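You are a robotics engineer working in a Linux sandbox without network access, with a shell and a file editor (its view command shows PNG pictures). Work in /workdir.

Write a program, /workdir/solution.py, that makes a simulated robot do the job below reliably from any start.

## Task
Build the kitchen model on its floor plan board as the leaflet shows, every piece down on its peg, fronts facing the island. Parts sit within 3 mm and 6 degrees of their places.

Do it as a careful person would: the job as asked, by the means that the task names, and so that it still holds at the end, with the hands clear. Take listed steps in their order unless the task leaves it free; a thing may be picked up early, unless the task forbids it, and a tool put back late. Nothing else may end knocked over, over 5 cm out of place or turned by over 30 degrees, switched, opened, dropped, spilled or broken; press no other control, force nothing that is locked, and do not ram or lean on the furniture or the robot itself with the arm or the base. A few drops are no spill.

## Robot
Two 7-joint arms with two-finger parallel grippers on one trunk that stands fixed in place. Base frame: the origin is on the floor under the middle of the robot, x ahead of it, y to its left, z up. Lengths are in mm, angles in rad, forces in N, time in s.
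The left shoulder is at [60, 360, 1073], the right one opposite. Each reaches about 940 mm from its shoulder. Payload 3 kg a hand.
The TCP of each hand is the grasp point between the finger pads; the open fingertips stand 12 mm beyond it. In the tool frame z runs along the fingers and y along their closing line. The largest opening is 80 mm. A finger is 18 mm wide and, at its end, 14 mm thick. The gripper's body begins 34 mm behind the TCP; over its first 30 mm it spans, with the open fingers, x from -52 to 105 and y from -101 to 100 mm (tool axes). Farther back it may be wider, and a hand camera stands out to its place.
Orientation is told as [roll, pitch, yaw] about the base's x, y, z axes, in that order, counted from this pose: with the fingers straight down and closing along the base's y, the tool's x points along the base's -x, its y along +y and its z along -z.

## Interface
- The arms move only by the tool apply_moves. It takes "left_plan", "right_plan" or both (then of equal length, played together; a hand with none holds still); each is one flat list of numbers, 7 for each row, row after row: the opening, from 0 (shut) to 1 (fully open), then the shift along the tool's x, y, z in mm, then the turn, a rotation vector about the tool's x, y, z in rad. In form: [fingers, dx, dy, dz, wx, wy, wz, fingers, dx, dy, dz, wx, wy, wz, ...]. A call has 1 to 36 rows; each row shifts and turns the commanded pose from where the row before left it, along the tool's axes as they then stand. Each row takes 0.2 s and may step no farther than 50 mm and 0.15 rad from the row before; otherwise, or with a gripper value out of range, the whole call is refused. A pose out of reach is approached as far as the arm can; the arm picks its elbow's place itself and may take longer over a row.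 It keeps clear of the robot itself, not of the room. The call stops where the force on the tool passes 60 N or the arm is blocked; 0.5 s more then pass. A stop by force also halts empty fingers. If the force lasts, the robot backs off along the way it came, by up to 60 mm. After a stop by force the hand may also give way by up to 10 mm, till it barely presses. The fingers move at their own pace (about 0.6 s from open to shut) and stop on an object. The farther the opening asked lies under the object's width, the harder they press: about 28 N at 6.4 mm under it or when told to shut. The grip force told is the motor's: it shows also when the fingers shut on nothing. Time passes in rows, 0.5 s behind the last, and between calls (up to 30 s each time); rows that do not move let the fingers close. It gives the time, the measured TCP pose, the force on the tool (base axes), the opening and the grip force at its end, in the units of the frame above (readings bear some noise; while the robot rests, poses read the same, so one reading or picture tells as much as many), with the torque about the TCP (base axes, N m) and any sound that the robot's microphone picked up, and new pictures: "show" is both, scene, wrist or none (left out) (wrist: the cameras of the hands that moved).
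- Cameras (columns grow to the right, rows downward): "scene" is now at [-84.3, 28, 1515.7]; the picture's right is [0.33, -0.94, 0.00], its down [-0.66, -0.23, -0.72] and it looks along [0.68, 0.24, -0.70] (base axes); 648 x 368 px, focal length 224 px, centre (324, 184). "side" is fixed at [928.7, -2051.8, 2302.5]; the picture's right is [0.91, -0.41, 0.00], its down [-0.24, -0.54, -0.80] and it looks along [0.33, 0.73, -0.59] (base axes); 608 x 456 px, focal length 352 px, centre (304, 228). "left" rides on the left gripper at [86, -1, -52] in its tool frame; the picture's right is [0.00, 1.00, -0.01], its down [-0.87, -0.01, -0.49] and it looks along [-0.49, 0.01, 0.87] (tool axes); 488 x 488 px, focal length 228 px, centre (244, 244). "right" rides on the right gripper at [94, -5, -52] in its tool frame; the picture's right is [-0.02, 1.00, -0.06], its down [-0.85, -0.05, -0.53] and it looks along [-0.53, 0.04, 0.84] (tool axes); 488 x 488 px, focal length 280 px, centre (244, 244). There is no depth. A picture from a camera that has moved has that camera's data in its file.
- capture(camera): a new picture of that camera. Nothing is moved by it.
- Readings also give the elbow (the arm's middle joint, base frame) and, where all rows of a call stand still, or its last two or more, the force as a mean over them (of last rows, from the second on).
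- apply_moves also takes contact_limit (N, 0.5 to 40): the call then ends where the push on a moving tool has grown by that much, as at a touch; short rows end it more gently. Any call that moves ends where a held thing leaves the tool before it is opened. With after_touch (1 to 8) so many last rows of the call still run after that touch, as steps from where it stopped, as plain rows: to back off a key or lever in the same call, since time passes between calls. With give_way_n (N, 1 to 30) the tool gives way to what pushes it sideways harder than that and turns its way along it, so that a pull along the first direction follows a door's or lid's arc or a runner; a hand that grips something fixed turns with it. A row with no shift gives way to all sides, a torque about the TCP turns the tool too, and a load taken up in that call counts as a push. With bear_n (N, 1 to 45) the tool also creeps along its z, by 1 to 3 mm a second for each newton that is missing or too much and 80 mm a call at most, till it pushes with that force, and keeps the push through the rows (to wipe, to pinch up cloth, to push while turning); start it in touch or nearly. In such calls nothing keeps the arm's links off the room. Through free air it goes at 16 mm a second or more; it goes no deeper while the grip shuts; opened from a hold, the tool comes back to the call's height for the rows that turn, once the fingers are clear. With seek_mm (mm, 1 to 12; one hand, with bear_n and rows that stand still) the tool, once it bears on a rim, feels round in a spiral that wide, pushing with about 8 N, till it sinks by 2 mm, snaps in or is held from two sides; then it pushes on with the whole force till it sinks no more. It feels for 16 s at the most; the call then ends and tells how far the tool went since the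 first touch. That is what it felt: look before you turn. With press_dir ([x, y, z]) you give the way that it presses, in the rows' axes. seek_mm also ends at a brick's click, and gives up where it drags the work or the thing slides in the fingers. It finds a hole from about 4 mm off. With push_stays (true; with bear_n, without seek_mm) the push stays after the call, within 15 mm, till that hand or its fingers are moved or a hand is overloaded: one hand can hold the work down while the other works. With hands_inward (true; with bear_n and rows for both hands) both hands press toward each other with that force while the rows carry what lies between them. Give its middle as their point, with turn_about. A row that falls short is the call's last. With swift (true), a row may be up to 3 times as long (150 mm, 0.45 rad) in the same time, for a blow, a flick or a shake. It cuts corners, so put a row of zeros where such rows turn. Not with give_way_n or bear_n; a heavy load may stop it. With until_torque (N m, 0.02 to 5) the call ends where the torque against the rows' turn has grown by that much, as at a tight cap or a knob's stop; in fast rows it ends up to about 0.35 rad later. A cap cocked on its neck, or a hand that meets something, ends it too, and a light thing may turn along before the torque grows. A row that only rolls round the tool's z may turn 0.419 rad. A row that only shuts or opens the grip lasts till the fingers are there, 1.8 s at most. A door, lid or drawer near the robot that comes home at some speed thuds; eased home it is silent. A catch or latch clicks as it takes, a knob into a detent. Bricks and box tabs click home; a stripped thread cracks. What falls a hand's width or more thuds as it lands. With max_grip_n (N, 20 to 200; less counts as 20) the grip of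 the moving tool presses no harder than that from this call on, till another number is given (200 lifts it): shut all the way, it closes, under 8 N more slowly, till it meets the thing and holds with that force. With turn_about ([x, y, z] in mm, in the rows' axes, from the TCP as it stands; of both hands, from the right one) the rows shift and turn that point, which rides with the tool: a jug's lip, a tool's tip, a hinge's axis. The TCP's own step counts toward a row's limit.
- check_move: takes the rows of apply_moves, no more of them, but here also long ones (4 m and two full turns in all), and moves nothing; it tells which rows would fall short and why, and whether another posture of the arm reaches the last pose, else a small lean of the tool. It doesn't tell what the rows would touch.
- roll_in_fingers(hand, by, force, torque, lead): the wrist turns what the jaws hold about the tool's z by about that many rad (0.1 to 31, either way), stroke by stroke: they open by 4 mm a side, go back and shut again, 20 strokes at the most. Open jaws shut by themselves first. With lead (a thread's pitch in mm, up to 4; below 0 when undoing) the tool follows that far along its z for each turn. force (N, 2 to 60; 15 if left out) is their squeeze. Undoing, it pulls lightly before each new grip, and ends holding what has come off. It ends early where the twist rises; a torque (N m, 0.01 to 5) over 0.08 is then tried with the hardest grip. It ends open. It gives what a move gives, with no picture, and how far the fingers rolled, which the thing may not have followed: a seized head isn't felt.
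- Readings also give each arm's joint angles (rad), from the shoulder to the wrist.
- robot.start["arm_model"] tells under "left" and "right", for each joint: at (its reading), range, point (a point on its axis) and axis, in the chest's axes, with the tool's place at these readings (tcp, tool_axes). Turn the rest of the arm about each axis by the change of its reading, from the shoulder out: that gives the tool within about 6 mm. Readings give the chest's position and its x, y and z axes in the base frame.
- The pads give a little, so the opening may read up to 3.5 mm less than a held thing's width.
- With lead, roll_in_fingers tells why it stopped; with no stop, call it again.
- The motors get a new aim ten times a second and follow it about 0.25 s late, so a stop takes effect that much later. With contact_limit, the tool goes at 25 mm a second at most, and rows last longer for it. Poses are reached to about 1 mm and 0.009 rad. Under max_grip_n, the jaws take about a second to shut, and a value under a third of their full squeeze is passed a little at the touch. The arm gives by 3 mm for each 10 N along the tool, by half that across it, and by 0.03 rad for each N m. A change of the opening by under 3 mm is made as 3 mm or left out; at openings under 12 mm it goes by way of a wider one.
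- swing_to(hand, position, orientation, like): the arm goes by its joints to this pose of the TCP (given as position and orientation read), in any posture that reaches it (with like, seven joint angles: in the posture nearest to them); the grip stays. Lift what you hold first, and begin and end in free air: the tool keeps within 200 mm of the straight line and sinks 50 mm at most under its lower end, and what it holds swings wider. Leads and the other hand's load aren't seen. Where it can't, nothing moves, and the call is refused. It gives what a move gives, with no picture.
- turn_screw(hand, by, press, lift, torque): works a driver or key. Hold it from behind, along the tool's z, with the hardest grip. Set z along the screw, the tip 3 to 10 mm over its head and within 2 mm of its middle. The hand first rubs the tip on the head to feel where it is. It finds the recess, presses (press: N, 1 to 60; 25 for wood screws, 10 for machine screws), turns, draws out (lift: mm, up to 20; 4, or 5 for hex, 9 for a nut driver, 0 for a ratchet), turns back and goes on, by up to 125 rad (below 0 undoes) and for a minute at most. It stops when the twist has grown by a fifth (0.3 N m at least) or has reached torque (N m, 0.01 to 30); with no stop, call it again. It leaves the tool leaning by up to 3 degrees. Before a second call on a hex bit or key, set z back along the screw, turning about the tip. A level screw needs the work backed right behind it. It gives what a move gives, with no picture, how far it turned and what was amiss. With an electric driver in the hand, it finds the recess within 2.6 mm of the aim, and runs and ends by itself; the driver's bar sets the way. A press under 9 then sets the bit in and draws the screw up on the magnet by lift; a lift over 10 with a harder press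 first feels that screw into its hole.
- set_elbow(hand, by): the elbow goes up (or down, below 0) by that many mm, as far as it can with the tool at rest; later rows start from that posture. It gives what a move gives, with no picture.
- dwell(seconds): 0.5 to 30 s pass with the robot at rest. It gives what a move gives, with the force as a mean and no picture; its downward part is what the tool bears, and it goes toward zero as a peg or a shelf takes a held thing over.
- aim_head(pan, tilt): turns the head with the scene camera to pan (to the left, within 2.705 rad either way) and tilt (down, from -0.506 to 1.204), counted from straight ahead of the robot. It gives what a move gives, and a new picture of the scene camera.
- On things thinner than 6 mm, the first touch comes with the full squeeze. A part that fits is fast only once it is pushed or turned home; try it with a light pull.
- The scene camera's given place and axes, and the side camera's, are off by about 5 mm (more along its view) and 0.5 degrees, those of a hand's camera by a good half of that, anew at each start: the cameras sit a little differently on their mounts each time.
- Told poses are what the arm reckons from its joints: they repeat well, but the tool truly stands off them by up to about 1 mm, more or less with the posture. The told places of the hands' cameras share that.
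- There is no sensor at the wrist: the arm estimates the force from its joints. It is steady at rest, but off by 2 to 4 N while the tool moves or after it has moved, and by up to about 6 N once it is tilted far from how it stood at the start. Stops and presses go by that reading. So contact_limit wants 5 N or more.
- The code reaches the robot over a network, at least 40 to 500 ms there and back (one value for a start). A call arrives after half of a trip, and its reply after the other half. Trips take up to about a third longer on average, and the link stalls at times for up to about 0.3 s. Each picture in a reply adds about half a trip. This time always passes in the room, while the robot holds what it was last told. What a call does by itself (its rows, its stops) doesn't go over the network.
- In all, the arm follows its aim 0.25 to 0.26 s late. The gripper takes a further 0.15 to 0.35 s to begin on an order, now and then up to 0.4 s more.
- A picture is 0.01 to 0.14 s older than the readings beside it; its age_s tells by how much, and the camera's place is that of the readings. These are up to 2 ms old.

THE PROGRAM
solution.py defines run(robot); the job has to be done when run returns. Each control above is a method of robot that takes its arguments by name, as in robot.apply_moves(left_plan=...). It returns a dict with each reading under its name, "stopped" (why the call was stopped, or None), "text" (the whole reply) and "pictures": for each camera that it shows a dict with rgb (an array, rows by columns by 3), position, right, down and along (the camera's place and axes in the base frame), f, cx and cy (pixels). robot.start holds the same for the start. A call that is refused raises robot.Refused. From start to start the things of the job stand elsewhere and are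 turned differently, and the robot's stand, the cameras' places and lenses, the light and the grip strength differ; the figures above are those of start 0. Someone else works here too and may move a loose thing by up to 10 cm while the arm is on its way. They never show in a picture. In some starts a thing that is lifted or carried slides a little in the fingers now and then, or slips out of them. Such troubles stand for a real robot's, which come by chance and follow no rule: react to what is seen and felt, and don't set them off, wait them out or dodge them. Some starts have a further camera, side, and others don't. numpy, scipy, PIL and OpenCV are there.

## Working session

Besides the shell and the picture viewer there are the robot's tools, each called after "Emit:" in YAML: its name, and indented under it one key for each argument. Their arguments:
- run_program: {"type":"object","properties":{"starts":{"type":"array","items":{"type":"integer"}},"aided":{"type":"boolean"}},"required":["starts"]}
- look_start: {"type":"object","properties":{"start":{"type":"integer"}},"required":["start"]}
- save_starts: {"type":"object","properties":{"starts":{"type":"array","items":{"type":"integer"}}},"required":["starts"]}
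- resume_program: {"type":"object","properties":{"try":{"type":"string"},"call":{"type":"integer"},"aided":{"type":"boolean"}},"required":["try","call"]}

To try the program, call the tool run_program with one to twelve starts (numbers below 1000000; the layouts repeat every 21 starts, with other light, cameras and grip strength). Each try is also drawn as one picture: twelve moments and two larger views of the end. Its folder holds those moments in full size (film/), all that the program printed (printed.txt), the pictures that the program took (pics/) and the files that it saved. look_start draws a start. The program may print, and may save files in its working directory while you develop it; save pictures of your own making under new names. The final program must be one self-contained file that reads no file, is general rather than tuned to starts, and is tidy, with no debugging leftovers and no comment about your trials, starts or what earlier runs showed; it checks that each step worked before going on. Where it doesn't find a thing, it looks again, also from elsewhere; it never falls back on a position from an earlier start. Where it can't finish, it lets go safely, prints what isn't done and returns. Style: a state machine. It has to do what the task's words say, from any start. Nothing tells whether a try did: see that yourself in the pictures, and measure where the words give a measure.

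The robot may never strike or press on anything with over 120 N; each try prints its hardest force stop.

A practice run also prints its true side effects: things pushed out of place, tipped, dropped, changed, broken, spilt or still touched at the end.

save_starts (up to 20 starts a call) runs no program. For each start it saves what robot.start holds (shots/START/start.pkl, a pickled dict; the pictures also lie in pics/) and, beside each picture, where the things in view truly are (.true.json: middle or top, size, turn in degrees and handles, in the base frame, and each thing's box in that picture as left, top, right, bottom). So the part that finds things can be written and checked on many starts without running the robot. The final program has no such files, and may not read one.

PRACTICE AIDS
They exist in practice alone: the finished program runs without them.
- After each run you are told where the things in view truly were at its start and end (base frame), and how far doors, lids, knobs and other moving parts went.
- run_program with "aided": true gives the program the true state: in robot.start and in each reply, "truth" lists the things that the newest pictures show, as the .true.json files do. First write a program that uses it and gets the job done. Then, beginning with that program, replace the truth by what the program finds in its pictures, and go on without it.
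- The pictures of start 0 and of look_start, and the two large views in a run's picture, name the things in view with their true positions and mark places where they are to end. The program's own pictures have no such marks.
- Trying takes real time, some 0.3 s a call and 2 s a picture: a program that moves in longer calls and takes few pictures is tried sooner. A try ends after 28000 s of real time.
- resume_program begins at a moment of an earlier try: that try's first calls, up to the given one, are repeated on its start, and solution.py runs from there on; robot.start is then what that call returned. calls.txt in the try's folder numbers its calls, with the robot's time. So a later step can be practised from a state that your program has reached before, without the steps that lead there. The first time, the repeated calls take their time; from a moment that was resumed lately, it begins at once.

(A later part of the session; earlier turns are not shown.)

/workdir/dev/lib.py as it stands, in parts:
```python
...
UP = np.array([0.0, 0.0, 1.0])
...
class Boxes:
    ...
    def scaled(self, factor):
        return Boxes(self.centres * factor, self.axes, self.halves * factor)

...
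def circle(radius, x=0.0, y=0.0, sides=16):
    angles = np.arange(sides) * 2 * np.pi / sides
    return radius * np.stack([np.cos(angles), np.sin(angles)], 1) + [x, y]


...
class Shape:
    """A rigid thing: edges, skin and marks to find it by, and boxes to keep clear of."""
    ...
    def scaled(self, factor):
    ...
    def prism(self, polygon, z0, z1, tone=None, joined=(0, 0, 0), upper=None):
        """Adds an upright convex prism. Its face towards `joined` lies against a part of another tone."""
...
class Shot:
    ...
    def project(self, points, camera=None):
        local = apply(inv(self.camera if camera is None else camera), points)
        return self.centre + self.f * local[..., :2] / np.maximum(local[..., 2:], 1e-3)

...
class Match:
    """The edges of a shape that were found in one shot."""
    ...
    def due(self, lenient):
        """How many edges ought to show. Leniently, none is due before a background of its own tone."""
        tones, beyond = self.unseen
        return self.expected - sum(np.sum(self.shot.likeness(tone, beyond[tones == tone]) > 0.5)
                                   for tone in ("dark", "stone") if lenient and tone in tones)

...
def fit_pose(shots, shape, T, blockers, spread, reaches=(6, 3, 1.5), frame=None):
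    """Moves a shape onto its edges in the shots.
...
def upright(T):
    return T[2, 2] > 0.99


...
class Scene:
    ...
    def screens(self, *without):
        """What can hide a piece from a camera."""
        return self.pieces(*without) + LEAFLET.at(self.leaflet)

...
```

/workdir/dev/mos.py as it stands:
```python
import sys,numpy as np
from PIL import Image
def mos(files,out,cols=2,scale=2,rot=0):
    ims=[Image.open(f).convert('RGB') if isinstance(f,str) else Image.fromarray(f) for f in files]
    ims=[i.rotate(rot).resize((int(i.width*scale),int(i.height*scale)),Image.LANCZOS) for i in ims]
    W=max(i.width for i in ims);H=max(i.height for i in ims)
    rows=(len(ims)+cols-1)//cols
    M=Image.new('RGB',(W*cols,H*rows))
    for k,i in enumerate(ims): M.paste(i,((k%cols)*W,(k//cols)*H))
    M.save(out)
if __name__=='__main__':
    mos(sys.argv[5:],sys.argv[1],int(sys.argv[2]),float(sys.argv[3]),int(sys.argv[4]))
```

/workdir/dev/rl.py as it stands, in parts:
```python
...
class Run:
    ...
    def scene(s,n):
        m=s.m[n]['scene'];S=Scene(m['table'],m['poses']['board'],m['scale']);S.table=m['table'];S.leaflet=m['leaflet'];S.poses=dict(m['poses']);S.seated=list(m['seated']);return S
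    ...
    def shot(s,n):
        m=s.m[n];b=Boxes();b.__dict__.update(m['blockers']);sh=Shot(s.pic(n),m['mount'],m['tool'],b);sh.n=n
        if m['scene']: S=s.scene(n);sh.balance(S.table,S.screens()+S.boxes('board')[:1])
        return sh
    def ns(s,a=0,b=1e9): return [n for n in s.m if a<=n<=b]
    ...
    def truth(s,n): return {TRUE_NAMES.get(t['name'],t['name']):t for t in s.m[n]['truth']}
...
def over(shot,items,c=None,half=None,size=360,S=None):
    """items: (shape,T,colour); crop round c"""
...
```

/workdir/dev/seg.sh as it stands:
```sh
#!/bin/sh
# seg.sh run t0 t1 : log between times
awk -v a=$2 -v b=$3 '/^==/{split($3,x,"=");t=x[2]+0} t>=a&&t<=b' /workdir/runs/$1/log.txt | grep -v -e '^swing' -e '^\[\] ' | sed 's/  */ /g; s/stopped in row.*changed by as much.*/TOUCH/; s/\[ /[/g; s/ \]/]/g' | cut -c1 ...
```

Emit:
run_program:
  starts: [72,73,74,75,76,77,78,79,80]
  aided: true

```text
start 72: the program ran to its end; ended at 2115 s after 1286 calls; force stops 0; side effects: none; picture: runs/024_start72/film.png
truly, at the start (base frame, mm): floor plan board middle [508.0, 50.0, 759.0], turned -84.0 degrees; corner block middle [340.0, 115.0, 768.0], turned 18.0 degrees; narrow cabinet block middle [358.0, 388.0, 768.0], turned 16.0 degrees; drawer block middle [325.0, -159.0, 768.0], turned 104.0 degrees; dishwasher block middle [560.0, -147.0, 768.0], turned 114.0 degrees; sink block middle [500.0, -153.0, 768.0], turned 20.0 degrees; wide cabinet block middle [571.0, -257.0, 768.0], turned 55.0 degrees; microwave block middle [331.0, 188.0, 802.0], turned 10.0 degrees; fridge block middle [651.0, 438.0, 802.0], turned 20.0 degrees; oven block middle [342.0, 467.0, 802.0], turned -170.0 degrees; pantry block middle [452.0, 403.0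, 802.0], turned 168.0 degrees; cupboard wall block middle [513.0, 306.0, 802.0], turned -12.0 degrees; island block middle [353.0, -281.0, 767.0], turned -63.0 degrees; model island slab middle [448.0, -248.0, 752.0], turned -2.0 degrees; hob block middle [554.0, -372.0, 748.0], turned -145.0 degrees; model bowl piece middle [662.0, 50.0, 752.0], turned -156.0 degrees
truly, at the end (base frame, mm): floor plan board middle [508.0, 50.0, 759.0], turned -84.0 degrees; corner block middle [568.0, 172.0, 781.0], turned -84.0 degrees; narrow cabinet block middle [572.0, 133.0, 781.0], turned -84.0 degrees; drawer block middle [576.0, 98.0, 781.0], turned -84.0 degrees; dishwasher block middle [536.0, 169.0, 781.0], turned 6.0 degrees; sink block middle [496.0, 165.0, 781.0], turned 6.0 degrees; wide cabinet block middle [442.0, 159.0, 781.0], turned 6.0 degrees; microwave block middle [579.0, 66.0, 815.0], turned -84.0 degrees; fridge block middle [585.0, 21.0, 815.0], turned -84.0 degrees; oven block middle [590.0, -27.0, 815.0], turned -84.0 degrees; pantry block middle [593.0, -60.0, 815.0], turned -83.0 degrees; cupboard wall block middle [591.0, 138.0, 815.0], turned -84.0 degrees; island block middle [492.0, 36.0, 780.0], turned 96.0 degrees; model island slab middle [488.0, 35.0, 804.0], turned -84.0 degrees; hob block middle [503.0, 37.0, 812.0], turned 96.0 degrees; model bowl piece middle [474.0, 34.0, 815.0], turned 156.0 degrees
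grasp: the right arm was stopped (stopped in row 5 (right hand): the held thing left the tool; the commanded pose is now the measured one)
carry: the right arm was stopped (stopped in row 5 (right hand): the held thing left the tool; the commanded pose is now the measured one)
carry: the right arm was stopped (stopped in row 21 (right hand): the held thing left the tool; the commanded pose is now the measured one)
grasp: the left arm was stopped (stopped in row 4 (left hand): the force on the tool changed by as much as was asked; the commanded pose now lies on the row's line, as far along as the tool got)
carry: the right arm was stopped (stopped in row 5 (right hand): the held thing left the tool; the commanded pose is now the measured one)
grasp: the right arm was stopped (stopped in row 11 (right hand): the force on the tool changed by as much as was asked; the commanded pose now lies on the row's line, as far along as the tool got)
carry: the right arm was stopped (stopped in row 11 (right hand): the held thing left the tool; the commanded pose is now the measured one)
grasp: the right arm was stopped (stopped in row 6 (right hand): the held thing left the tool; the commanded pose is now the measured one)
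carry: the left arm was stopped (stopped in row 15 (left hand): the held thing left the tool; the commanded pose is now the measured one)
The model is built.

start 73: the program ran to its end; ended at 1249 s after 708 calls; force stops 0; side effects: none; picture: runs/024_start73/film.png
truly, at the start (base frame, mm): floor plan board middle [583.0, 103.0, 759.0], turned -84.0 degrees; corner block middle [519.0, 461.0, 767.0], turned 105.0 degrees; narrow cabinet block middle [417.0, 90.0, 767.0], turned -109.0 degrees; drawer block middle [424.0, 453.0, 767.0], turned -144.0 degrees; dishwasher block middle [461.0, -177.0, 767.0], turned 179.0 degrees; sink block middle [425.0, -254.0, 767.0], turned -99.0 degrees; wide cabinet block middle [428.0, -30.0, 767.0], turned 100.0 degrees; microwave block middle [746.0, 260.0, 796.0], turned 95.0 degrees; fridge block middle [761.0, 353.0, 796.0], turned 85.0 degrees; oven block middle [518.0, 318.0, 796.0], turned 72.0 degrees; pantry block middle [395.0, 215.0, 796.0], turned 69.0 degrees; cupboard wall block middle [399.0, 529.0, 796.0], turned 147.0 degrees; island block middle [565.0, -233.0, 766.0], turned 35.0 degrees; model island slab middle [396.0, -167.0, 753.0], turned 87.0 degrees; hob block middle [533.0, -85.0, 750.0], turned 154.0 degrees; model stool piece middle [605.0, -317.0, 763.0], turned 173.0 degrees
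truly, at the end (base frame, mm): floor plan board middle [583.0, 103.0, 759.0], turned -84.0 degrees; corner block middle [636.0, 208.0, 778.0], turned 96.0 degrees; narrow cabinet block middle [640.0, 175.0, 778.0], turned -84.0 degrees; drawer block middle [643.0, 144.0, 778.0], turned -84.0 degrees; dishwasher block middle [608.0, 207.0, 778.0], turned 6.0 degrees; sink block middle [573.0, 203.0, 778.0], turned 6.0 degrees; wide cabinet block middle [526.0, 198.0, 778.0], turned 6.0 degrees; microwave block middle [646.0, 117.0, 807.0], turned -84.0 degrees; fridge block middle [650.0, 78.0, 807.0], turned -84.0 degrees; oven block middle [655.0, 36.0, 807.0], turned -84.0 degrees; pantry block middle [657.0, 8.0, 807.0], turned -84.0 degrees; cupboard wall block middle [656.0, 180.0, 807.0], turned -84.0 degrees; island block middle [570.0, 91.0, 777.0], turned 96.0 degrees; model island slab middle [566.0, 90.0, 798.0], turned -84.0 degrees; hob block middle [579.0, 92.0, 805.0], turned 96.0 degrees; model bowl piece middle [554.0, 89.0, 808.0], turned -165.0 degrees
grasp: the slab isn't at the fingers
The model is built.

start 74: the program ran to its end; ended at 1658 s after 1010 calls; force stops 0; side effects: none; picture: runs/024_start74/film.png
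truly, at the start (base frame, mm): floor plan board middle [511.0, 112.0, 756.0], turned -87.0 degrees; corner block middle [322.0, -218.0, 765.0], turned -36.0 degrees; narrow cabinet block middle [331.0, 214.0, 765.0], turned -93.0 degrees; drawer block middle [496.0, 370.0, 765.0], turned -81.0 degrees; dishwasher block middle [555.0, 546.0, 765.0], turned -94.0 degrees; sink block middle [627.0, -170.0, 765.0], turned -72.0 degrees; wide cabinet block middle [349.0, -155.0, 765.0], turned -15.0 degrees; microwave block middle [347.0, 4.0, 798.0], turned 128.0 degrees; fridge block middle [695.0, 510.0, 798.0], turned -70.0 degrees; oven block middle [487.0, 453.0, 798.0], turned -140.0 degrees; pantry block middle [423.0, 291.0, 798.0], turned 21.0 degrees; cupboard wall block middle [734.0, 311.0, 798.0], turned -149.0 degrees; island block middle [482.0, -106.0, 764.0], turned 131.0 degrees; model island slab middle [750.0, 190.0, 749.0], turned 175.0 degrees; hob block middle [488.0, -216.0, 745.0], turned -22.0 degrees; model bowl piece middle [391.0, -112.0, 749.0], turned -22.0 degrees
truly, at the end (base frame, mm): floor plan board middle [511.0, 112.0, 756.0], turned -87.0 degrees; corner block middle [578.0, 229.0, 778.0], turned 93.0 degrees; narrow cabinet block middle [580.0, 191.0, 778.0], turned -86.0 degrees; drawer block middle [582.0, 156.0, 778.0], turned -87.0 degrees; dishwasher block middle [546.0, 229.0, 778.0], turned 3.0 degrees; sink block middle [505.0, 227.0, 778.0], turned 3.0 degrees; wide cabinet block middle [452.0, 224.0, 778.0], turned 3.0 degrees; microwave block middle [583.0, 125.0, 811.0], turned -87.0 degrees; fridge block middle [586.0, 80.0, 811.0], turned -87.0 degrees; oven block middle [589.0, 33.0, 811.0], turned -87.0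 degrees; pantry block middle [591.0, -1.0, 811.0], turned -87.0 degrees; cupboard wall block middle [598.0, 195.0, 811.0], turned -87.0 degrees; island block middle [495.0, 99.0, 776.0], turned -87.0 degrees; model island slab middle [491.0, 98.0, 800.0], turned -87.0 degrees; hob block middle [506.0, 98.0, 809.0], turned 93.0 degrees; model bowl piece middle [478.0, 97.0, 812.0], turned 59.0 degrees
grasp: the right arm was stopped (stopped in row 5 (right hand): the held thing left the tool; the commanded pose is now the measured one)
grasp: the left arm was stopped (stopped in row 6 (left hand): the held thing left the tool; the commanded pose is now the measured one)
grasp: the left arm was stopped (stopped in row 6 (left hand): the held thing left the tool; the commanded pose is now the measured one)
The model is built.

start 75: the program ran to its end; ended at 1259 s after 749 calls; force stops 0; side effects: none; picture: runs/024_start75/film.png
truly, at the start (base frame, mm): floor plan board middle [488.0, 100.0, 755.0], turned -82.0 degrees; corner block middle [481.0, 315.0, 764.0], turned 148.0 degrees; narrow cabinet block middle [448.0, -328.0, 764.0], turned -87.0 degrees; drawer block middle [398.0, 392.0, 764.0], turned 32.0 degrees; dishwasher block middle [452.0, -248.0, 764.0], turned -21.0 degrees; sink block middle [283.0, 263.0, 764.0], turned 179.0 degrees; wide cabinet block middle [347.0, -40.0, 764.0], turned -81.0 degrees; microwave block middle [690.0, 296.0, 798.0], turned -141.0 degrees; fridge block middle [534.0, 430.0, 798.0], turned 1.0 degrees; oven block middle [288.0, 379.0, 798.0], turned -135.0 degrees; pantry block middle [364.0, 331.0, 798.0], turned 34.0 degrees; cupboard wall block middle [657.0, 194.0, 798.0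], turned -30.0 degrees; island block middle [295.0, 94.0, 763.0], turned -134.0 degrees; model island slab middle [526.0, -175.0, 748.0], turned 115.0 degrees; hob block middle [507.0, -284.0, 744.0], turned -82.0 degrees; model bowl piece middle [379.0, -185.0, 748.0], turned 123.0 degrees
truly, at the end (base frame, mm): floor plan board middle [488.0, 100.0, 755.0], turned -82.0 degrees; corner block middle [544.0, 224.0, 777.0], turned -81.0 degrees; narrow cabinet block middle [549.0, 186.0, 777.0], turned -82.0 degrees; drawer block middle [555.0, 150.0, 777.0], turned -82.0 degrees; dishwasher block middle [511.0, 221.0, 777.0], turned 8.0 degrees; sink block middle [471.0, 215.0, 777.0], turned 8.0 degrees; wide cabinet block middle [417.0, 207.0, 777.0], turned 8.0 degrees; microwave block middle [559.0, 119.0, 811.0], turned -82.0 degrees; fridge block middle [566.0, 75.0, 811.0], turned -82.0 degrees; oven block middle [573.0, 27.0, 811.0], turned -82.0 degrees; pantry block middle [577.0, -6.0, 811.0], turned -82.0 degrees; cupboard wall block middle [567.0, 192.0, 811.0], turned -82.0 degrees; island block middle [472.0, 85.0, 776.0], turned 98.0 degrees; model island slab middle [467.0, 84.0, 800.0], turned -82.0 degrees; hob block middle [482.0, 86.0, 808.0], turned -82.0 degrees; model bowl piece middle [453.0, 82.0, 811.0], turned 64.0 degrees
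grasp: the sink isn't at the fingers
The model is built.

start 76: the program ran to its end; ended at 2485 s after 1696 calls; force stops 0; side effects: none; picture: runs/024_start76/film.png
truly, at the start (base frame, mm): floor plan board middle [549.0, 107.0, 759.0], turned 153.0 degrees; corner block middle [440.0, 517.0, 767.0], turned 112.0 degrees; narrow cabinet block middle [497.0, -252.0, 767.0], turned -16.0 degrees; drawer block middle [384.0, -231.0, 767.0], turned 26.0 degrees; dishwasher block middle [653.0, 430.0, 767.0], turned -126.0 degrees; sink block middle [355.0, 412.0, 767.0], turned -103.0 degrees; wide cabinet block middle [420.0, -164.0, 767.0], turned -127.0 degrees; microwave block middle [350.0, 138.0, 797.0], turned 5.0 degrees; fridge block middle [382.0, 253.0, 797.0], turned -159.0 degrees; oven block middle [370.0, 350.0, 797.0], turned -156.0 degrees; pantry block middle [436.0, 442.0, 797.0], turned -55.0 degrees; cupboard wall block middle [633.0, 336.0, 763.0], turned -170.0 degrees; island block middle [600.0, -268.0, 766.0], turned 108.0 degrees; model island slab middle [559.0, -122.0, 753.0], turned -80.0 degrees; hob block middle [636.0, -126.0, 750.0], turned -82.0 degrees; leaflet middle [799.0, -157.0, 878.0], turned -90.0 degrees
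truly, at the end (base frame, mm): floor plan board middle [549.0, 107.0, 759.0], turned 153.0 degrees; corner block middle [610.0, 4.0, 779.0], turned -27.0 degrees; narrow cabinet block middle [579.0, 20.0, 779.0], turned 153.0 degrees; drawer block middle [552.0, 34.0, 779.0], turned 153.0 degrees; dishwasher block middle [624.0, 30.0, 779.0], turned -117.0 degrees; sink block middle [640.0, 62.0, 779.0], turned -117.0 degrees; wide cabinet block middle [661.0, 104.0, 779.0], turned -117.0 degrees; microwave block middle [527.0, 46.0, 808.0], turned 154.0 degrees; fridge block middle [491.0, 64.0, 808.0], turned 153.0 degrees; oven block middle [453.0, 84.0, 808.0], turned 153.0 degrees; pantry block middle [427.0, 96.0, 808.0], turned 153.0 degrees; cupboard wall block middle [575.0, 4.0, 808.0], turned 154.0 degrees; island block middle [545.0, 126.0, 777.0], turned -27.0 degrees; model island slab middle [547.0, 130.0, 798.0], turned 153.0 degrees; hob block middle [541.0, 118.0, 806.0], turned 153.0 degrees; model bowl piece middle [561.0, 162.0, 765.0], turned -145.0 degrees
grasp: the right arm was stopped (stopped in row 5 (right hand): the force on the tool changed by as much as was asked; the commanded pose now lies on the row's line, as far along as the tool got)
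grasp: the right arm was stopped (stopped in row 5 (right hand): the force on the tool changed by as much as was asked; the commanded pose now lies on the row's line, as far along as the tool got)
choose: no hand can get the bowl to its peg
choose: no hand can get the bowl to its peg
choose: no hand can get the bowl to its peg
choose: no hand can get the bowl to its peg
choose: no hand can get the bowl to its peg
choose: no hand can get the bowl to its peg
choose: no hand can get the drawers to its peg
choose: no hand can get the narrow cabinet to its peg
choose: no hand can get the narrow cabinet to its peg
choose: no hand can get the narrow cabinet to its peg
choose: no hand can get the narrow cabinet to its peg
choose: no hand can get the narrow cabinet to its peg
choose: no hand can get the narrow cabinet to its peg
choose: no hand can get the narrow cabinet to its peg
choose: no hand can get the narrow cabinet to its peg
choose: no hand can get the narrow cabinet to its peg
choose: no hand can get the narrow cabinet to its peg
Not on their pegs: narrow cabinet, drawers, bowl

start 77: the program ran to its end; ended at 2229 s after 1342 calls; force stops 1, the hardest at 60 N; side effects: none; picture: runs/024_start77/film.png
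truly, at the start (base frame, mm): floor plan board middle [725.0, 147.0, 745.0], turned -84.0 degrees; corner block middle [706.0, 552.0, 754.0], turned -162.0 degrees; narrow cabinet block middle [794.0, -198.0, 754.0], turned 9.0 degrees; drawer block middle [570.0, 313.0, 754.0], turned -93.0 degrees; dishwasher block middle [732.0, 344.0, 754.0], turned -43.0 degrees; sink block middle [570.0, 146.0, 754.0], turned 81.0 degrees; wide cabinet block middle [669.0, -98.0, 754.0], turned -59.0 degrees; microwave block middle [921.0, 148.0, 786.0], turned -121.0 degrees; fridge block middle [609.0, 391.0, 786.0], turned 64.0 degrees; oven block middle [602.0, 523.0, 786.0], turned -164.0 degrees; pantry block middle [945.0, 249.0, 786.0], turned -2.0 degrees; cupboard wall block middle [813.0, 454.0, 745.0], turned -171.0 degrees; island block middle [583.0, -147.0, 753.0], turned 131.0 degrees; model island slab middle [727.0, -211.0, 738.0], turned 82.0 degrees; hob block middle [606.0, -267.0, 735.0], turned -104.0 degrees; model bowl piece middle [680.0, -155.0, 738.0], turned -139.0 degrees
truly, at the end (base frame, mm): floor plan board middle [725.0, 147.0, 745.0], turned -84.0 degrees; corner block middle [783.0, 265.0, 767.0], turned 97.0 degrees; narrow cabinet block middle [788.0, 227.0, 767.0], turned -84.0 degrees; drawer block middle [791.0, 193.0, 767.0], turned -83.0 degrees; dishwasher block middle [752.0, 262.0, 767.0], turned 7.0 degrees; sink block middle [713.0, 257.0, 767.0], turned 6.0 degrees; wide cabinet block middle [661.0, 251.0, 767.0], turned 7.0 degrees; microwave block middle [795.0, 163.0, 799.0], turned -84.0 degrees; fridge block middle [800.0, 120.0, 799.0], turned -84.0 degrees; oven block middle [805.0, 73.0, 799.0], turned -84.0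 degrees; pantry block middle [808.0, 42.0, 799.0], turned -84.0 degrees; cupboard wall block middle [805.0, 233.0, 799.0], turned -84.0 degrees; island block middle [711.0, 132.0, 765.0], turned -84.0 degrees; model island slab middle [706.0, 132.0, 788.0], turned -83.0 degrees; hob block middle [721.0, 134.0, 796.0], turned -83.0 degrees; model bowl piece middle [694.0, 130.0, 799.0], turned -134.0 degrees
carry: the left arm has no clear way
grasp: the bowl isn't at the fingers
The model is built.

start 78: the program ran to its end; ended at 1657 s after 1043 calls; force stops 0; side effects: none; picture: runs/024_start78/film.png
truly, at the start (base frame, mm): floor plan board middle [468.0, 248.0, 752.0], turned -95.0 degrees; corner block middle [326.0, -208.0, 762.0], turned -68.0 degrees; narrow cabinet block middle [258.0, 323.0, 762.0], turned 124.0 degrees; drawer block middle [583.0, -127.0, 762.0], turned -82.0 degrees; dishwasher block middle [294.0, 65.0, 762.0], turned -173.0 degrees; sink block middle [308.0, -64.0, 762.0], turned 17.0 degrees; wide cabinet block middle [243.0, 447.0, 762.0], turned -69.0 degrees; microwave block middle [699.0, 417.0, 795.0], turned 73.0 degrees; fridge block middle [661.0, 303.0, 795.0], turned -8.0 degrees; oven block middle [460.0, 468.0, 795.0], turned -161.0 degrees; pantry block middle [379.0, 544.0, 795.0], turned -18.0 degrees; cupboard wall block middle [625.0, 415.0, 795.0], turned 128.0 degrees; island block middle [409.0, -102.0, 760.0], turned 11.0 degrees; model island slab middle [562.0, 27.0, 746.0], turned 36.0 degrees; hob block middle [297.0, 137.0, 742.0], turned 169.0 degrees; model bowl piece middle [535.0, -166.0, 745.0], turned 2.0 degrees
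truly, at the end (base frame, mm): floor plan board middle [468.0, 248.0, 752.0], turned -95.0 degrees; corner block middle [552.0, 354.0, 775.0], turned 85.0 degrees; narrow cabinet block middle [548.0, 316.0, 775.0], turned -95.0 degrees; drawer block middle [544.0, 281.0, 775.0], turned -95.0 degrees; dishwasher block middle [519.0, 358.0, 775.0], turned -5.0 degrees; sink block middle [479.0, 362.0, 775.0], turned -5.0 degrees; wide cabinet block middle [426.0, 367.0, 775.0], turned -6.0 degrees; microwave block middle [542.0, 250.0, 808.0], turned -95.0 degrees; fridge block middle [538.0, 205.0, 808.0], turned -95.0 degrees; oven block middle [533.0, 157.0, 808.0], turned -95.0 degrees; pantry block middle [530.0, 124.0, 808.0], turned -95.0 degrees; cupboard wall block middle [567.0, 317.0, 808.0], turned -95.0 degrees; island block middle [450.0, 237.0, 773.0], turned 85.0 degrees; model island slab middle [445.0, 238.0, 797.0], turned -95.0 degrees; hob block middle [460.0, 237.0, 805.0], turned 85.0 degrees; model bowl piece middle [432.0, 239.0, 809.0], turned 71.0 degrees
grasp: the narrow cabinet isn't at the fingers
grasp: the left arm was stopped (stopped in row 5 (left hand): the held thing left the tool; the commanded pose is now the measured one)
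grasp: the left arm was stopped (stopped in row 3 (left hand): the force on the tool changed by as much as was asked; the commanded pose now lies on the row's line, as far along as the tool got)
grasp: the right arm was stopped (stopped in row 5 (right hand): the force on the tool changed by as much as was asked; the commanded pose now lies on the row's line, as far along as the tool got)
The model is built.

start 79: the program ran to its end; ended at 1012 s after 677 calls; force stops 0; side effects: none; picture: runs/024_start79/film.png
truly, at the start (base frame, mm): floor plan board middle [656.0, 121.0, 759.0], turned -88.0 degrees; corner block middle [689.0, 437.0, 767.0], turned -61.0 degrees; narrow cabinet block middle [533.0, 506.0, 767.0], turned -86.0 degrees; drawer block middle [566.0, 423.0, 767.0], turned -54.0 degrees; dishwasher block middle [777.0, -172.0, 767.0], turned 123.0 degrees; sink block middle [624.0, 532.0, 767.0], turned -130.0 degrees; wide cabinet block middle [502.0, -247.0, 767.0], turned 45.0 degrees; microwave block middle [888.0, 331.0, 796.0], turned 116.0 degrees; fridge block middle [502.0, 439.0, 796.0], turned -73.0 degrees; oven block middle [512.0, 226.0, 796.0], turned 148.0 degrees; pantry block middle [557.0, 319.0, 796.0], turned -172.0 degrees; cupboard wall block middle [506.0, 353.0, 796.0], turned 61.0 degrees; island block middle [508.0, -60.0, 766.0], turned 166.0 degrees; model island slab middle [702.0, -68.0, 753.0], turned -31.0 degrees; hob block middle [711.0, -243.0, 750.0], turned -12.0 degrees; model bowl piece middle [658.0, -239.0, 753.0], turned -72.0 degrees
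truly, at the end (base frame, mm): floor plan board middle [656.0, 121.0, 759.0], turned -88.0 degrees; corner block middle [715.0, 221.0, 778.0], turned -88.0 degrees; narrow cabinet block middle [716.0, 189.0, 778.0], turned -88.0 degrees; drawer block middle [717.0, 158.0, 778.0], turned -88.0 degrees; dishwasher block middle [687.0, 221.0, 778.0], turned 2.0 degrees; sink block middle [653.0, 220.0, 778.0], turned 3.0 degrees; wide cabinet block middle [606.0, 219.0, 778.0], turned 2.0 degrees; microwave block middle [718.0, 131.0, 807.0], turned -88.0 degrees; fridge block middle [720.0, 92.0, 807.0], turned -88.0 degrees; oven block middle [721.0, 51.0, 807.0], turned -88.0 degrees; pantry block middle [722.0, 21.0, 807.0], turned -88.0 degrees; cupboard wall block middle [733.0, 192.0, 807.0], turned -88.0 degrees; island block middle [641.0, 110.0, 777.0], turned -88.0 degrees; model island slab middle [636.0, 110.0, 798.0], turned -88.0 degrees; hob block middle [650.0, 111.0, 805.0], turned -89.0 degrees; model bowl piece middle [625.0, 110.0, 808.0], turned -86.0 degrees
The model is built.

start 80: the program ran to its end; ended at 987 s after 678 calls; force stops 0; side effects: none; picture: runs/024_start80/film.png
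truly, at the start (base frame, mm): floor plan board middle [528.0, 21.0, 743.0], turned -84.0 degrees; corner block middle [363.0, -263.0, 752.0], turned 1.0 degrees; narrow cabinet block middle [388.0, 18.0, 752.0], turned 37.0 degrees; drawer block middle [591.0, -360.0, 752.0], turned -139.0 degrees; dishwasher block middle [403.0, -217.0, 752.0], turned 110.0 degrees; sink block middle [441.0, -371.0, 752.0], turned 175.0 degrees; wide cabinet block middle [395.0, -137.0, 752.0], turned -165.0 degrees; microwave block middle [452.0, 297.0, 781.0], turned 38.0 degrees; fridge block middle [797.0, 288.0, 781.0], turned 43.0 degrees; oven block middle [777.0, 380.0, 781.0], turned 167.0 degrees; pantry block middle [737.0, 57.0, 781.0], turned 176.0 degrees; cupboard wall block middle [729.0, 187.0, 781.0], turned -54.0 degrees; island block middle [559.0, 348.0, 751.0], turned 132.0 degrees; model island slab middle [589.0, -236.0, 738.0], turned -64.0 degrees; hob block middle [507.0, -292.0, 734.0], turned -136.0 degrees; model bowl piece middle [413.0, -308.0, 737.0], turned 156.0 degrees
truly, at the end (base frame, mm): floor plan board middle [528.0, 21.0, 743.0], turned -84.0 degrees; corner block middle [583.0, 127.0, 763.0], turned 96.0 degrees; narrow cabinet block middle [586.0, 93.0, 763.0], turned -85.0 degrees; drawer block middle [589.0, 62.0, 763.0], turned -84.0 degrees; dishwasher block middle [554.0, 125.0, 763.0], turned 5.0 degrees; sink block middle [518.0, 122.0, 763.0], turned 5.0 degrees; wide cabinet block middle [471.0, 117.0, 763.0], turned 6.0 degrees; microwave block middle [591.0, 35.0, 793.0], turned -85.0 degrees; fridge block middle [596.0, -5.0, 793.0], turned -84.0 degrees; oven block middle [599.0, -46.0, 793.0], turned -84.0 degrees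; pantry block middle [602.0, -75.0, 793.0], turned -84.0 degrees; cupboard wall block middle [602.0, 98.0, 793.0], turned -84.0 degrees; island block middle [514.0, 8.0, 762.0], turned 96.0 degrees; model island slab middle [510.0, 8.0, 783.0], turned -84.0 degrees; hob block middle [523.0, 9.0, 790.0], turned -85.0 degrees; model bowl piece middle [498.0, 6.0, 793.0], turned 117.0 degrees
grasp: the narrow cabinet isn't at the fingers
carry: the right arm was stopped (stopped in row 4 (right hand): the held thing left the tool; the commanded pose is now the measured one)
The model is built.
```

```bash
cd /workdir/dev; cat > s2.sh <<'EOF'
#!/bin/sh
# s2.sh RUN t0 t1 [width] : summary without the uneventful moves
python3 sm.py $1 $2 $3 400 | sed 's/ E#[0-9]*\[boar[^]]*\]//g; s/ unsure \[\]//g; s/ missing \[\]//g; s/the force on the tool changed by as much as was asked/TOUCH/g; s/the held thing left the tool/LEFT/g; s/was stopped //g' | grep -v '^[0-9]* #[0-9]* [a-z ]* [LR] ([-0-9.,:]*)$' | cut -c1-${4:-200}
EOF
grep -h LEANT ../runs/024_*/log.txt | cut -c1-200; grep -c CRASH ../runs/024_*/log.txt | grep -v ':0'; sh s2.sh 024_start76 200 1900 | head -50
```

```text
##### 024_start76
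77 SEARCH L23 unsure [sink, wide cabinet] missing [right stool] L4 L24 found [corner, narrow cabinet, drawers, dishwasher, sink, wide cabinet, left stool, right stool] unsure [sink] L3 found [corner, 
369 #250 pantry L>tbl
404 #267 corner L E#280[corn 0.1 -0.0 0.3 y-3 t0/0] (-0.3,0.3:-0.2)
483 #317 drawers L ~#331 H [-0.3 2.5 1.1] (-0.2,0.2:-0.5)
545 #361 sink L>tbl
574 SEARCH L7 found [sink]
665 #446 hob R>tbl MOVED#481[wall 0 0 3 y-3 t90] MOVED#483[wall 44 120 -7 y264 t90]
737 SEARCH MOVED#485[wall -4 1 -2 y0 t78] L7 found [wall] ~#535 H [ 2.5 3.8 -8.1] E#535[wall -0.6 0.7 -0.5 y6 t82/82] E#540[wall -0.8 0.2 0.0 y-164 t90/90]
818 SEARCH L6 found [wall] E#562[wall -0.8 0.5 0.0 y180 t90/90]
838 #562 wall L E#565[wall -1.2 0.3 0.0 y180 t90/90] E#569[wall -0.6 0.6 0.0 y180 t90/90] (-0.5,0.4:-0.6)
1022 #678 island R !!#683 GRASP ( 5 (right hand): TOUCH; 
1040 SEARCH L6 found [island]
1059 #706 island R ~#720 H [ 1.1 3.6 -2.6] (-0.2,-0.3:-0.7)
1145 #758 bowl L ~#772 H [-3.9 3.3 -6.1] E#772[bowl -0.3 -3.7 -2.8 y0 t6/1] E#775[bowl -1.0 -3.8 -3.9 y-0 t0/6] (-1.0,0.0:0.6) E#783[bowl -9.6 -20.9 44.1 y-0 t0/77]
1177 #783 hob R !!#789 GRASP ( 5 (right hand): TOUCH; 
1198 SEARCH L6 found [hob]
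1214 #812 hob L E#828[hob -0.8 -2.5 0.1 y1 t3/0] ~#838 H [-0.9 0.5 -3.5] (-0.2,0.4:-0.1)
1318 #873 right stool L E#887[righ -215.1 139.4 -11.8 y0 t0/0] (0.1,0.2:0.2)
1361 INSPECT L7 E#925[draw -1.7 0.6 -0.3 y-0 t0/0] E#925[micr -1.4 -0.0 0.2 y-4 t0/0] E#925[frid -3.3 1.4 0.2 y-1 t0/0]
1395 SEARCH L6 found [] missing [bowl] L24 found [bowl] unsure [bowl] L3 found [bowl] E#1039[bowl -0.9 -0.5 -2.3 y-0 t158/77] !!#1039 CHOOSE no hand can get the bowl to its peg
1554 SEARCH L6 found [bowl] E#1069[bowl -1.6 -3.2 1.9 y0 t80/77] !!#1069 CHOOSE no hand can get the bowl to its peg
1602 SEARCH L6 found [] missing [bowl] L24 found [bowl] unsure [bowl] L3 found [bowl] unsure [bowl] L3 found [bowl] E#1196[bowl -0.7 0.7 -1.8 y-0 t140/77] !!#1196 CHOOSE no hand can get the bowl to it
1782 SEARCH L7 found [] !!#1217 CHOOSE no hand can get the bowl to its peg
1813 SEARCH L7 found [bowl] E#1246[bowl 1.2 -4.6 -0.6 y0 t125/77] !!#1246 CHOOSE no hand can get the bowl to its peg
1855 SEARCH L6 found [bowl] E#1272[bowl -0.1 -4.1 -5.5 y0 t161/77] !!#1272 CHOOSE no hand can get the bowl to its peg
```

```bash
cd /workdir/dev && sh s2.sh 024_start77 200 3000 | head -60
```

```text
##### 024_start77
83 SEARCH L23 unsure [oven] L3 found [microwave, fridge, oven, pantry] unsure [oven] L3 found [microwave, fridge, oven, pantry]
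251 #156 oven L>tbl
330 #195 narrow cabinet R>tbl
558 #333 fridge L>tbl MOVED#361[wall 0 0 1 y0 t90] MOVED#364[wall 12 79 0 y58 t90]
623 SEARCH MOVED#366[wall 2 -1 -3 y0 t78] L7 found [wall]
689 SEARCH L6 found [wall] ~#450 H [-3. 3.7 8.2] E#450[wall 0.7 -0.1 -0.4 y-5 t82/82] E#455[wall 0.5 -0.1 0.2 y-149 t90/90]
773 SEARCH L6 found [wall] E#474[wall 0.4 0.3 0.2 y-108 t90/90]
795 #474 wall L>tbl
795 #474 wall L>tbl
795 #474 wall L>tbl
795 #474 wall L>tbl
795 #474 wall L>tbl
795 #474 wall L>tbl
795 #474 wall L>tbl E#477[wall 0.7 0.2 0.2 y-108 t90/90] E#481[wall 0.6 0.0 0.2 y-108 t90/90] ?#494 wall 0.04 E#494[wall 50.8 -31.4 47.6 y-7 t5/78]
856 SEARCH L7 found [wall]
921 SEARCH MOVED#527[wall 4 -1 -3 y0 t78] L6 found [wall] E#555[wall -2.0 -1.2 -3.8 y3 t79/90]
982 SEARCH L7 found [wall]
1048 SEARCH MOVED#596[wall -3 2 1 y2 t78] L6 found [wall] ~#643 H [-3.4 4.7 8.5] E#643[wall 0.3 0.0 -0.2 y-4 t82/82] E#648[wall -0.3 -0.4 0.2 y137 t90/90]
1129 SEARCH L6 found [wall] E#668[wall -0.2 -0.5 0.2 y-108 t90/90]
1153 #668 wall L>tbl E#671[wall -0.1 -0.4 0.2 y-108 t90/90] E#675[wall -0.0 -0.3 0.2 y-108 t90/90]
1192 SEARCH L6 found [wall]
1259 #727 microwave L>tbl
1358 #790 oven L !!#803 CARRY has no clear way
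1391 SEARCH L6 found []
1435 #840 oven L ~#858 L [ 2.7 11.5 -6.4] ~#864 L [ 2.6 11.7 -6. ] ~#870 L [ 2.8 11.3 -6. ] (0.1,-0.1:0.1)
1493 #875 pantry L>tbl
1524 #893 pantry L ~#910 L [ 1.8 8.2 -9.2] ~#916 L [ 1.9 7. -2.3] ~#922 L [ 1.6 8.4 -9.4] (0.3,-0.3:0.2)
1653 #975 bowl L MOVED#982[bowl 61 26 0 y0 t0] ?#986 bowl 0.163 E#986[bowl -62.6 -23.9 0.1 y0 t0/0] !!#986 GRASP the bowl isn't at the fingers
1681 SEARCH L6 found [bowl] E#1011[bowl -0.2 0.1 2.8 y-0 t175/0]
1718 #1011 left stool R>tbl
1747 #1028 bowl R>tbl E#1032[bowl 0.1 2.4 2.8 y-0 t175/0] E#1036[bowl 5.2 9.2 2.8 y-0 t175/0] E#1042[bowl -0.2 5.5 -8.4 y0 t100/76] E#1047[bowl 0.4 3.4 3.6 y0 t100/86]
1779 SEARCH L7 found [bowl] E#1069[bowl -0.1 0.8 0.3 y-0 t80/86]
1804 #1069 bowl R>tbl E#1072[bowl -0.1 0.9 0.3 y-0 t80/86] E#1076[bowl 0.1 0.6 0.3 y0 t80/86] ~#1081 H [-2.3 2.8 -3.7] E#1081[bowl 2.4 3.0 -0.1 y-0 t4/7] E#1086[bowl 2.4 4.1 0.1 y-0 t0/0]
1839 SEARCH L6 found [bowl] E#1105[bowl -0.4 0.6 2.3 y-0 t173/0]
1860 #1105 left stool R>tbl
1891 #1122 bowl R>tbl E#1126[bowl -0.9 2.1 2.3 y-0 t173/0] E#1130[bowl -4.4 7.3 2.3 y-0 t173/0] E#1137[bowl -3.9 2.7 -7.3 y-0 t100/75] E#1142[bowl -3.0 6.9 3.6 y0 t100/86]
1925 SEARCH L6 found [bowl] E#1166[bowl -0.6 -0.0 0.3 y0 t80/86]
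1957 #1166 bowl R>tbl E#1169[bowl -0.3 0.1 0.3 y-0 t80/86] E#1173[bowl -0.3 -0.2 0.3 y-0 t80/86] ~#1178 H [-2.8 3.5 -4.6] E#1178[bowl 2.1 4.5 -1.0 y-0 t5/6] E#1183[bowl 3.7 7.5 0.1 y-0 t0/0]
1994 SEARCH L6 found [bowl]
2025 #1207 bowl L ~#1225 L [-3.2 2.3 -1. ] ~#1231 L [-3. 1.9 0. ] ~#1237 L [-3.2 2.1 -0.7] (-0.5,-0.3:-0.7)
2076 #1242 hob R E#1252[hob -1.7 0.3 0.0 y-0 t0/0] (0.1,0.2:-0.5) E#1266[hob -2.0 -0.1 0.8 y-0 t0/0]
2195 INSPECT L7 E#1339[oven -0.8 2.1 -0.1 y0 t0/0]
2217 FINISH
```

```bash
cd /workdir/dev; cat > t41.py <<'EOF'
from rl import *
ims=[]
for run,rngs in (('024_start77',[(988,1011),(1049,1069),(1207,1242)]),('024_start76',[(758,790),(1040,1069)])):
    R=Run(run)
    for a,b in rngs:
        k=0
        for n in R.ns(a,b):
            t=R.truth(n).get('bowl')
            if not t: continue
            sh=R.shot(n);p=sh.project(np.array(t['centre']))
            if min(p)<15 or max(p)>473: continue
            im=over(sh,[],t['centre'],26,200);ims.append(im);k+=1
            if k==6: break
        while k<6: ims.append(np.zeros_like(ims[0]));k+=1
mos(ims,'/tmp/o.png',6,1);print(t)
EOF
python3 t41.py; sh seg.sh 024_start76 1145 1177 190 | grep -v "^ pic\|^==\|board"
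```

```text
{'name': 'model bowl piece', 'centre': [561.0, 162.0, 765.0], 'size': [17.0, 17.0, 14.0], 'yaw': -145.0, 'tilt': 77, 'foot_top_z': [754.0, 776.0]}
route bowl 0.001 1.804
move bowl left tool [436.36 -210.68 759.34] [-0. -0. -1.] 17.144 34.144 grip [0. 0. 13.98] to [553.02 141.29 802.04] True 0.0
sight bowl [-1.1 -1.09 0. 0. 0. 0.] tool [1.55 0.32 -123.06 -0.11 -0.11 -0.07]
 ERR bowl [-0.4 -1. 0.5] yaw -0.0 tilt 0.0 0
sight bowl [0.99 1.7 0. 0. 0. 0.] tool [-1.46 0.3 0.14 -0.11 -0.11 -0.07]
 ERR bowl [0.1 0.9 0.5] yaw -0.0 tilt 0.0 0
closed 14.9 17.144 [-0.2 -1. -1.5]
 TRUE moved bowl [436.0, -211.0, 752.0] -> [553.0, 141.0, 838.0] -158.0 -> -155.0 tilt 1
held 0.5 [-0.07 -0. -0.14 -0. -0.03 -0.] 0.629 [-3.92 -0. 3.33 -0. -6.12 -0.] 6.765
slid H [-3.9 3.3 -6.1]
base slab [0.58 0.23 0. -0. 0. 0.21] [0.89 123.]
 ERR bowl [-0.3 -3.7 -2.8] yaw 0.0 tilt 6.0 1
 ERR slab [-0.2 0.6 1.2] yaw -0.3 tilt 0.0 0
 TRUE moved bowl [553.0, 141.0, 838.0] -> [554.0, 146.0, 826.0] -155.0 -> -155.0 tilt 6
held 0.611 [-0.04 -0.03 -0. 0. 0. 0.] 0.611 [-0.04 0. -0. 0. 0. 0.] 0.045
base slab [-0.08 -0.19 0. 0. -0. -0.05] [0.84 92.]
 ERR bowl [-1. -3.8 -3.9] yaw -0.0 tilt 0.2 6
 ERR slab [-0. 0.7 1.2] yaw -0.4 tilt 0.0 0
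press [-0.56 -0.42 -0.66 0.12 -0.28 -0.01] [0.5 -1.1 -0.1] TOUCH
tried bowl [-1.01 0.02 -0.11] 0.593
 TRUE moved bowl [554.0, 146.0, 826.0] -> [561.0, 162.0, 765.0] -155.0 -> -145.0 tilt 77
 presence bowl 0.525 40 1.0
released bowl [-1.21 -0. 0. 0. 0. 0.]
 ERR bowl [-9.6 -20.9 44.1] yaw -0.0 tilt 0.0 77
route hob 1.043 4.969
move hob right tool [490.34 -35.57 758.36] [-0. -0. -1.] 47.623 64.623 grip [-0. -0. 13.] to [540.63 118.49 802.04] True 0.0
sight hob [0.23 0.52 0. 0. 0. 0.06] tool [6.38 1.23 -123.74 -0.4 0.52 -0.14]
 ERR hob [-0.1 -0.9 -0.4] yaw -0.3 tilt 0.0 0
```

View /tmp/o.png

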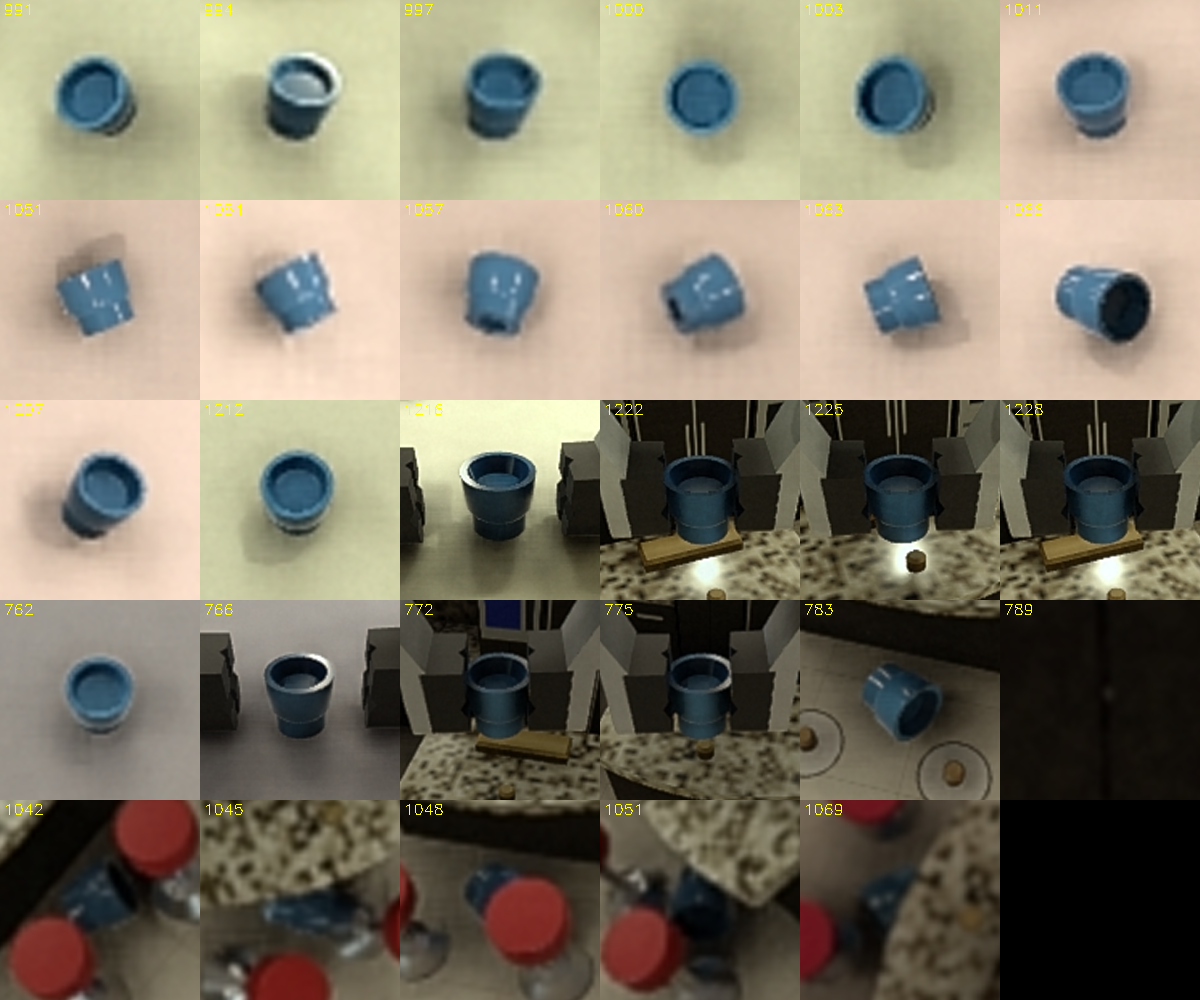

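```bash
cd /workdir/dev && for r in ../runs/024_* ../runs/020_*; do awk -v r=${r##*/} '/^move/{n=$2 ($3=="cabinet"||$3=="stool"?"_"$3:"")} /^held/{h=$0} /^slid/{s=$0;w=1;next} w&&/ERR|err/{ if(!(n in seen)){split(h,a," "); print r,n,a[2],s,$0}; seen[n]=1; w=0}' $r/log.txt; done | sed 's/  */ /g; s/_start//; s/ERR [a-z ]*\[/ERR [/' | grep "bowl\|stool\|hob\|slab\|island" | cut -c1-150
cat > t43.py <<'EOF'
from rl import *
from scipy.optimize import minimize
data=[]
for d in sorted(glob.glob('/workdir/runs/024_*')):
    R=Run(d.split('/')[-1])
    for n in R.ns(150):
        m=R.m[n];P=m['scene']['poses'].get('bowl');t=R.truth(n).get('bowl')
        if P is None or not t or t['tilt']>1 or not upright(P): continue
        if np.linalg.norm(m['tool'][:3,3]-t['centre'])<12 and np.linalg.norm(P[:3,3]+7*UP-t['centre'])<4 and P[2,3]<m['scene']['table'][2,3]+2:
            S=R.scene(n);T=P.copy();T[2,3]=t['centre'][2]-t['size'][2]/2;data.append((R.shot(n),T,S.scale,S.screens('bowl'),t))
print(len(data),[(round(s,3),t['size']) for _,_,s,_,t in data])
def shape(p): return Shape(2.0).prism(circle(p[2]),p[1],p[4],"blue",-UP,circle(p[3])).prism(circle(p[0]),0,p[1],"blue",UP)
def score(p,v=False):
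    sh=shape(p);tot=[]
    for shot,T,s,scr,t in data:
        k=sh.scaled(s);F=fit_pose([shot],k,T,scr,[3,3,0,0,0,0],(6,3,1.5));M=Match(shot,k,F,scr,3.0)
        tot.append(np.exp(-0.5*M.offsets**2).sum()/M.due(False))
        if v: print(round(tot[-1],2),(F[:2,3]-t['centre'][:2]).round(1),end=' ')
    return np.mean(tot)
p=np.array([7.4,5.8,7.9,8.8,14.9]);best=score(p,True);print(best)
for step in (.6,.3,.3,.15):
    for i in range(5):
        for sg in (-1,1):
            while 1:
                q=p.copy();q[i]+=sg*step;s=score(q)
                if s<=best: break
                p,best=q,s
    print(p,best)
score(p,True)
EOF
python3 t43.py
```

```text
02472 island 0.384 slid H [ 1. 7.8 -1.4] ERR [ 0.3 -0.4 -0.7] yaw 0.2 tilt 1.4 3
02472 slab 0.111 slid H [-1.9 1.1 7.6] ERR [ 0.1 -1.3 -0. ] yaw -0.2 tilt 7.8 7
02474 slab 0.463 slid H [2. 0.1 0.3] ERR [0.7 0.1 0.3] yaw 0.1 tilt 0.5 0
02474 bowl 0.525 slid H [-2.7 2.4 -2.7] ERR [ 2.8 -0.5 -2.4] yaw 0.0 tilt 2.5 0
02476 hob 0.232 slid H [ 2.5 3.8 -8.1] ERR [-0.6 0.7 -0.5] yaw 5.9 tilt 82.0 82
02476 island 0.552 slid H [ 1.1 3.6 -2.6] ERR [ 0.4 0.2 -0.5] yaw 0.1 tilt 2.9 3
02476 bowl 0.5 slid H [-3.9 3.3 -6.1] ERR [-0.3 -3.7 -2.8] yaw 0.0 tilt 6.0 1
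02477 bowl 0.415 slid H [-2.3 2.8 -3.7] ERR [ 2.4 3. -0.1] yaw -0.0 tilt 3.7 7
02478 bowl 0.481 slid H [-0.9 0.8 -5.1] ERR [-0.8 -0.3 -1.2] yaw 0.0 tilt 5.3 1
02478 hob 0.671 slid H [ 0.7 -1.4 3.7] ERR [1.5 0.1 0.5] yaw 0.2 tilt 3.5 3
02478 left_stool 0.624 slid L [ 0.8 -1.7 0.2] ERR [-0.8 0.2 -0.7] yaw -0.4 tilt 0.0 0
02480 left_stool 0.0 slid H [-4.2 5. 11. ] ERR [-1.2 0.4 0.2] yaw -0.5 tilt 0.0 0
02042 bowl 0.244 slid H [ 2.7 3.6 -2.3] ERR [-3.2 -1.3 -4.9] yaw 0.0 tilt 2.1 0
02044 right_stool 0.005 slid H [0.5 0.4 8.5] ERR [-1.3 0.3 -0.6] yaw 0.6 tilt 0.0 0
02046 slab 0.427 slid H [-2.8 0.4 5.9] ERR [-0.6 0.3 -2.6] yaw -0.3 tilt 5.8 0
02047 bowl 0.309 slid H [-0.9 1.2 -4.7] ERR [ 2.1 -0.1 -1.4] yaw 0.0 tilt 4.4 0
11 [(np.float64(1.081), [19.0, 19.0, 16.0]), (np.float64(1.081), [19.0, 19.0, 16.0]), (np.float64(0.94), [17.0, 17.0, 14.0]), (np.float64(1.071), [19.0, 19.0, 16.0]), (np.float64(1.071), [19.0, 19.0, 16.0]), (np.float64(1.084), [19.0, 19.0, 16.0]), (np.float64(0.952), [17.0, 17.0, 14.0]), (np.float64(1.038), [19.0, 19.0, 16.0]), (np.float64(1.071), [19.0, 19.0, 16.0]), (np.float64(0.93), [17.0, 17.0, 14.0]), (np.float64(0.945), [17.0, 17.0, 14.0])]
0.72 [ 0.6 -1.1] 0.8 [ 0.5 -1.7] 0.76 [-0.3  1.9] 0.63 [-0.1  0.3] 0.74 [-0.1  0.4] 0.64 [-0.3 -1. ] 0.68 [0.  0.4] 0.73 [-0.  -0.5] 0.78 [-1.6  1.7] 0.82 [-0.6 -0.3] 0.77 [0.1 1.1] 0.7341622070933899
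[ 6.8  5.8  7.9  8.8 15.5] 0.7739900080743564
[ 6.8  6.1  7.9  8.8 15.5] 0.7844731744597059
[ 6.8  6.1  7.9  8.8 15.5] 0.7844731744597059
[ 6.65  6.1   7.9   8.8  15.35] 0.7863776667647957
0.75 [ 0.7 -1.6] 0.83 [ 0.3 -2.4] 0.79 [-0.4  2.4] 0.76 [0.1 0.8] 0.8 [0.2 1.1] 0.74 [-0.4 -2. ] 0.73 [0.  0.8] 0.79 [0.2 0.1] 0.81 [-1.6  2.3] 0.85 [-1.3 -0.8] 0.8 [-0.3  0.4] 
```

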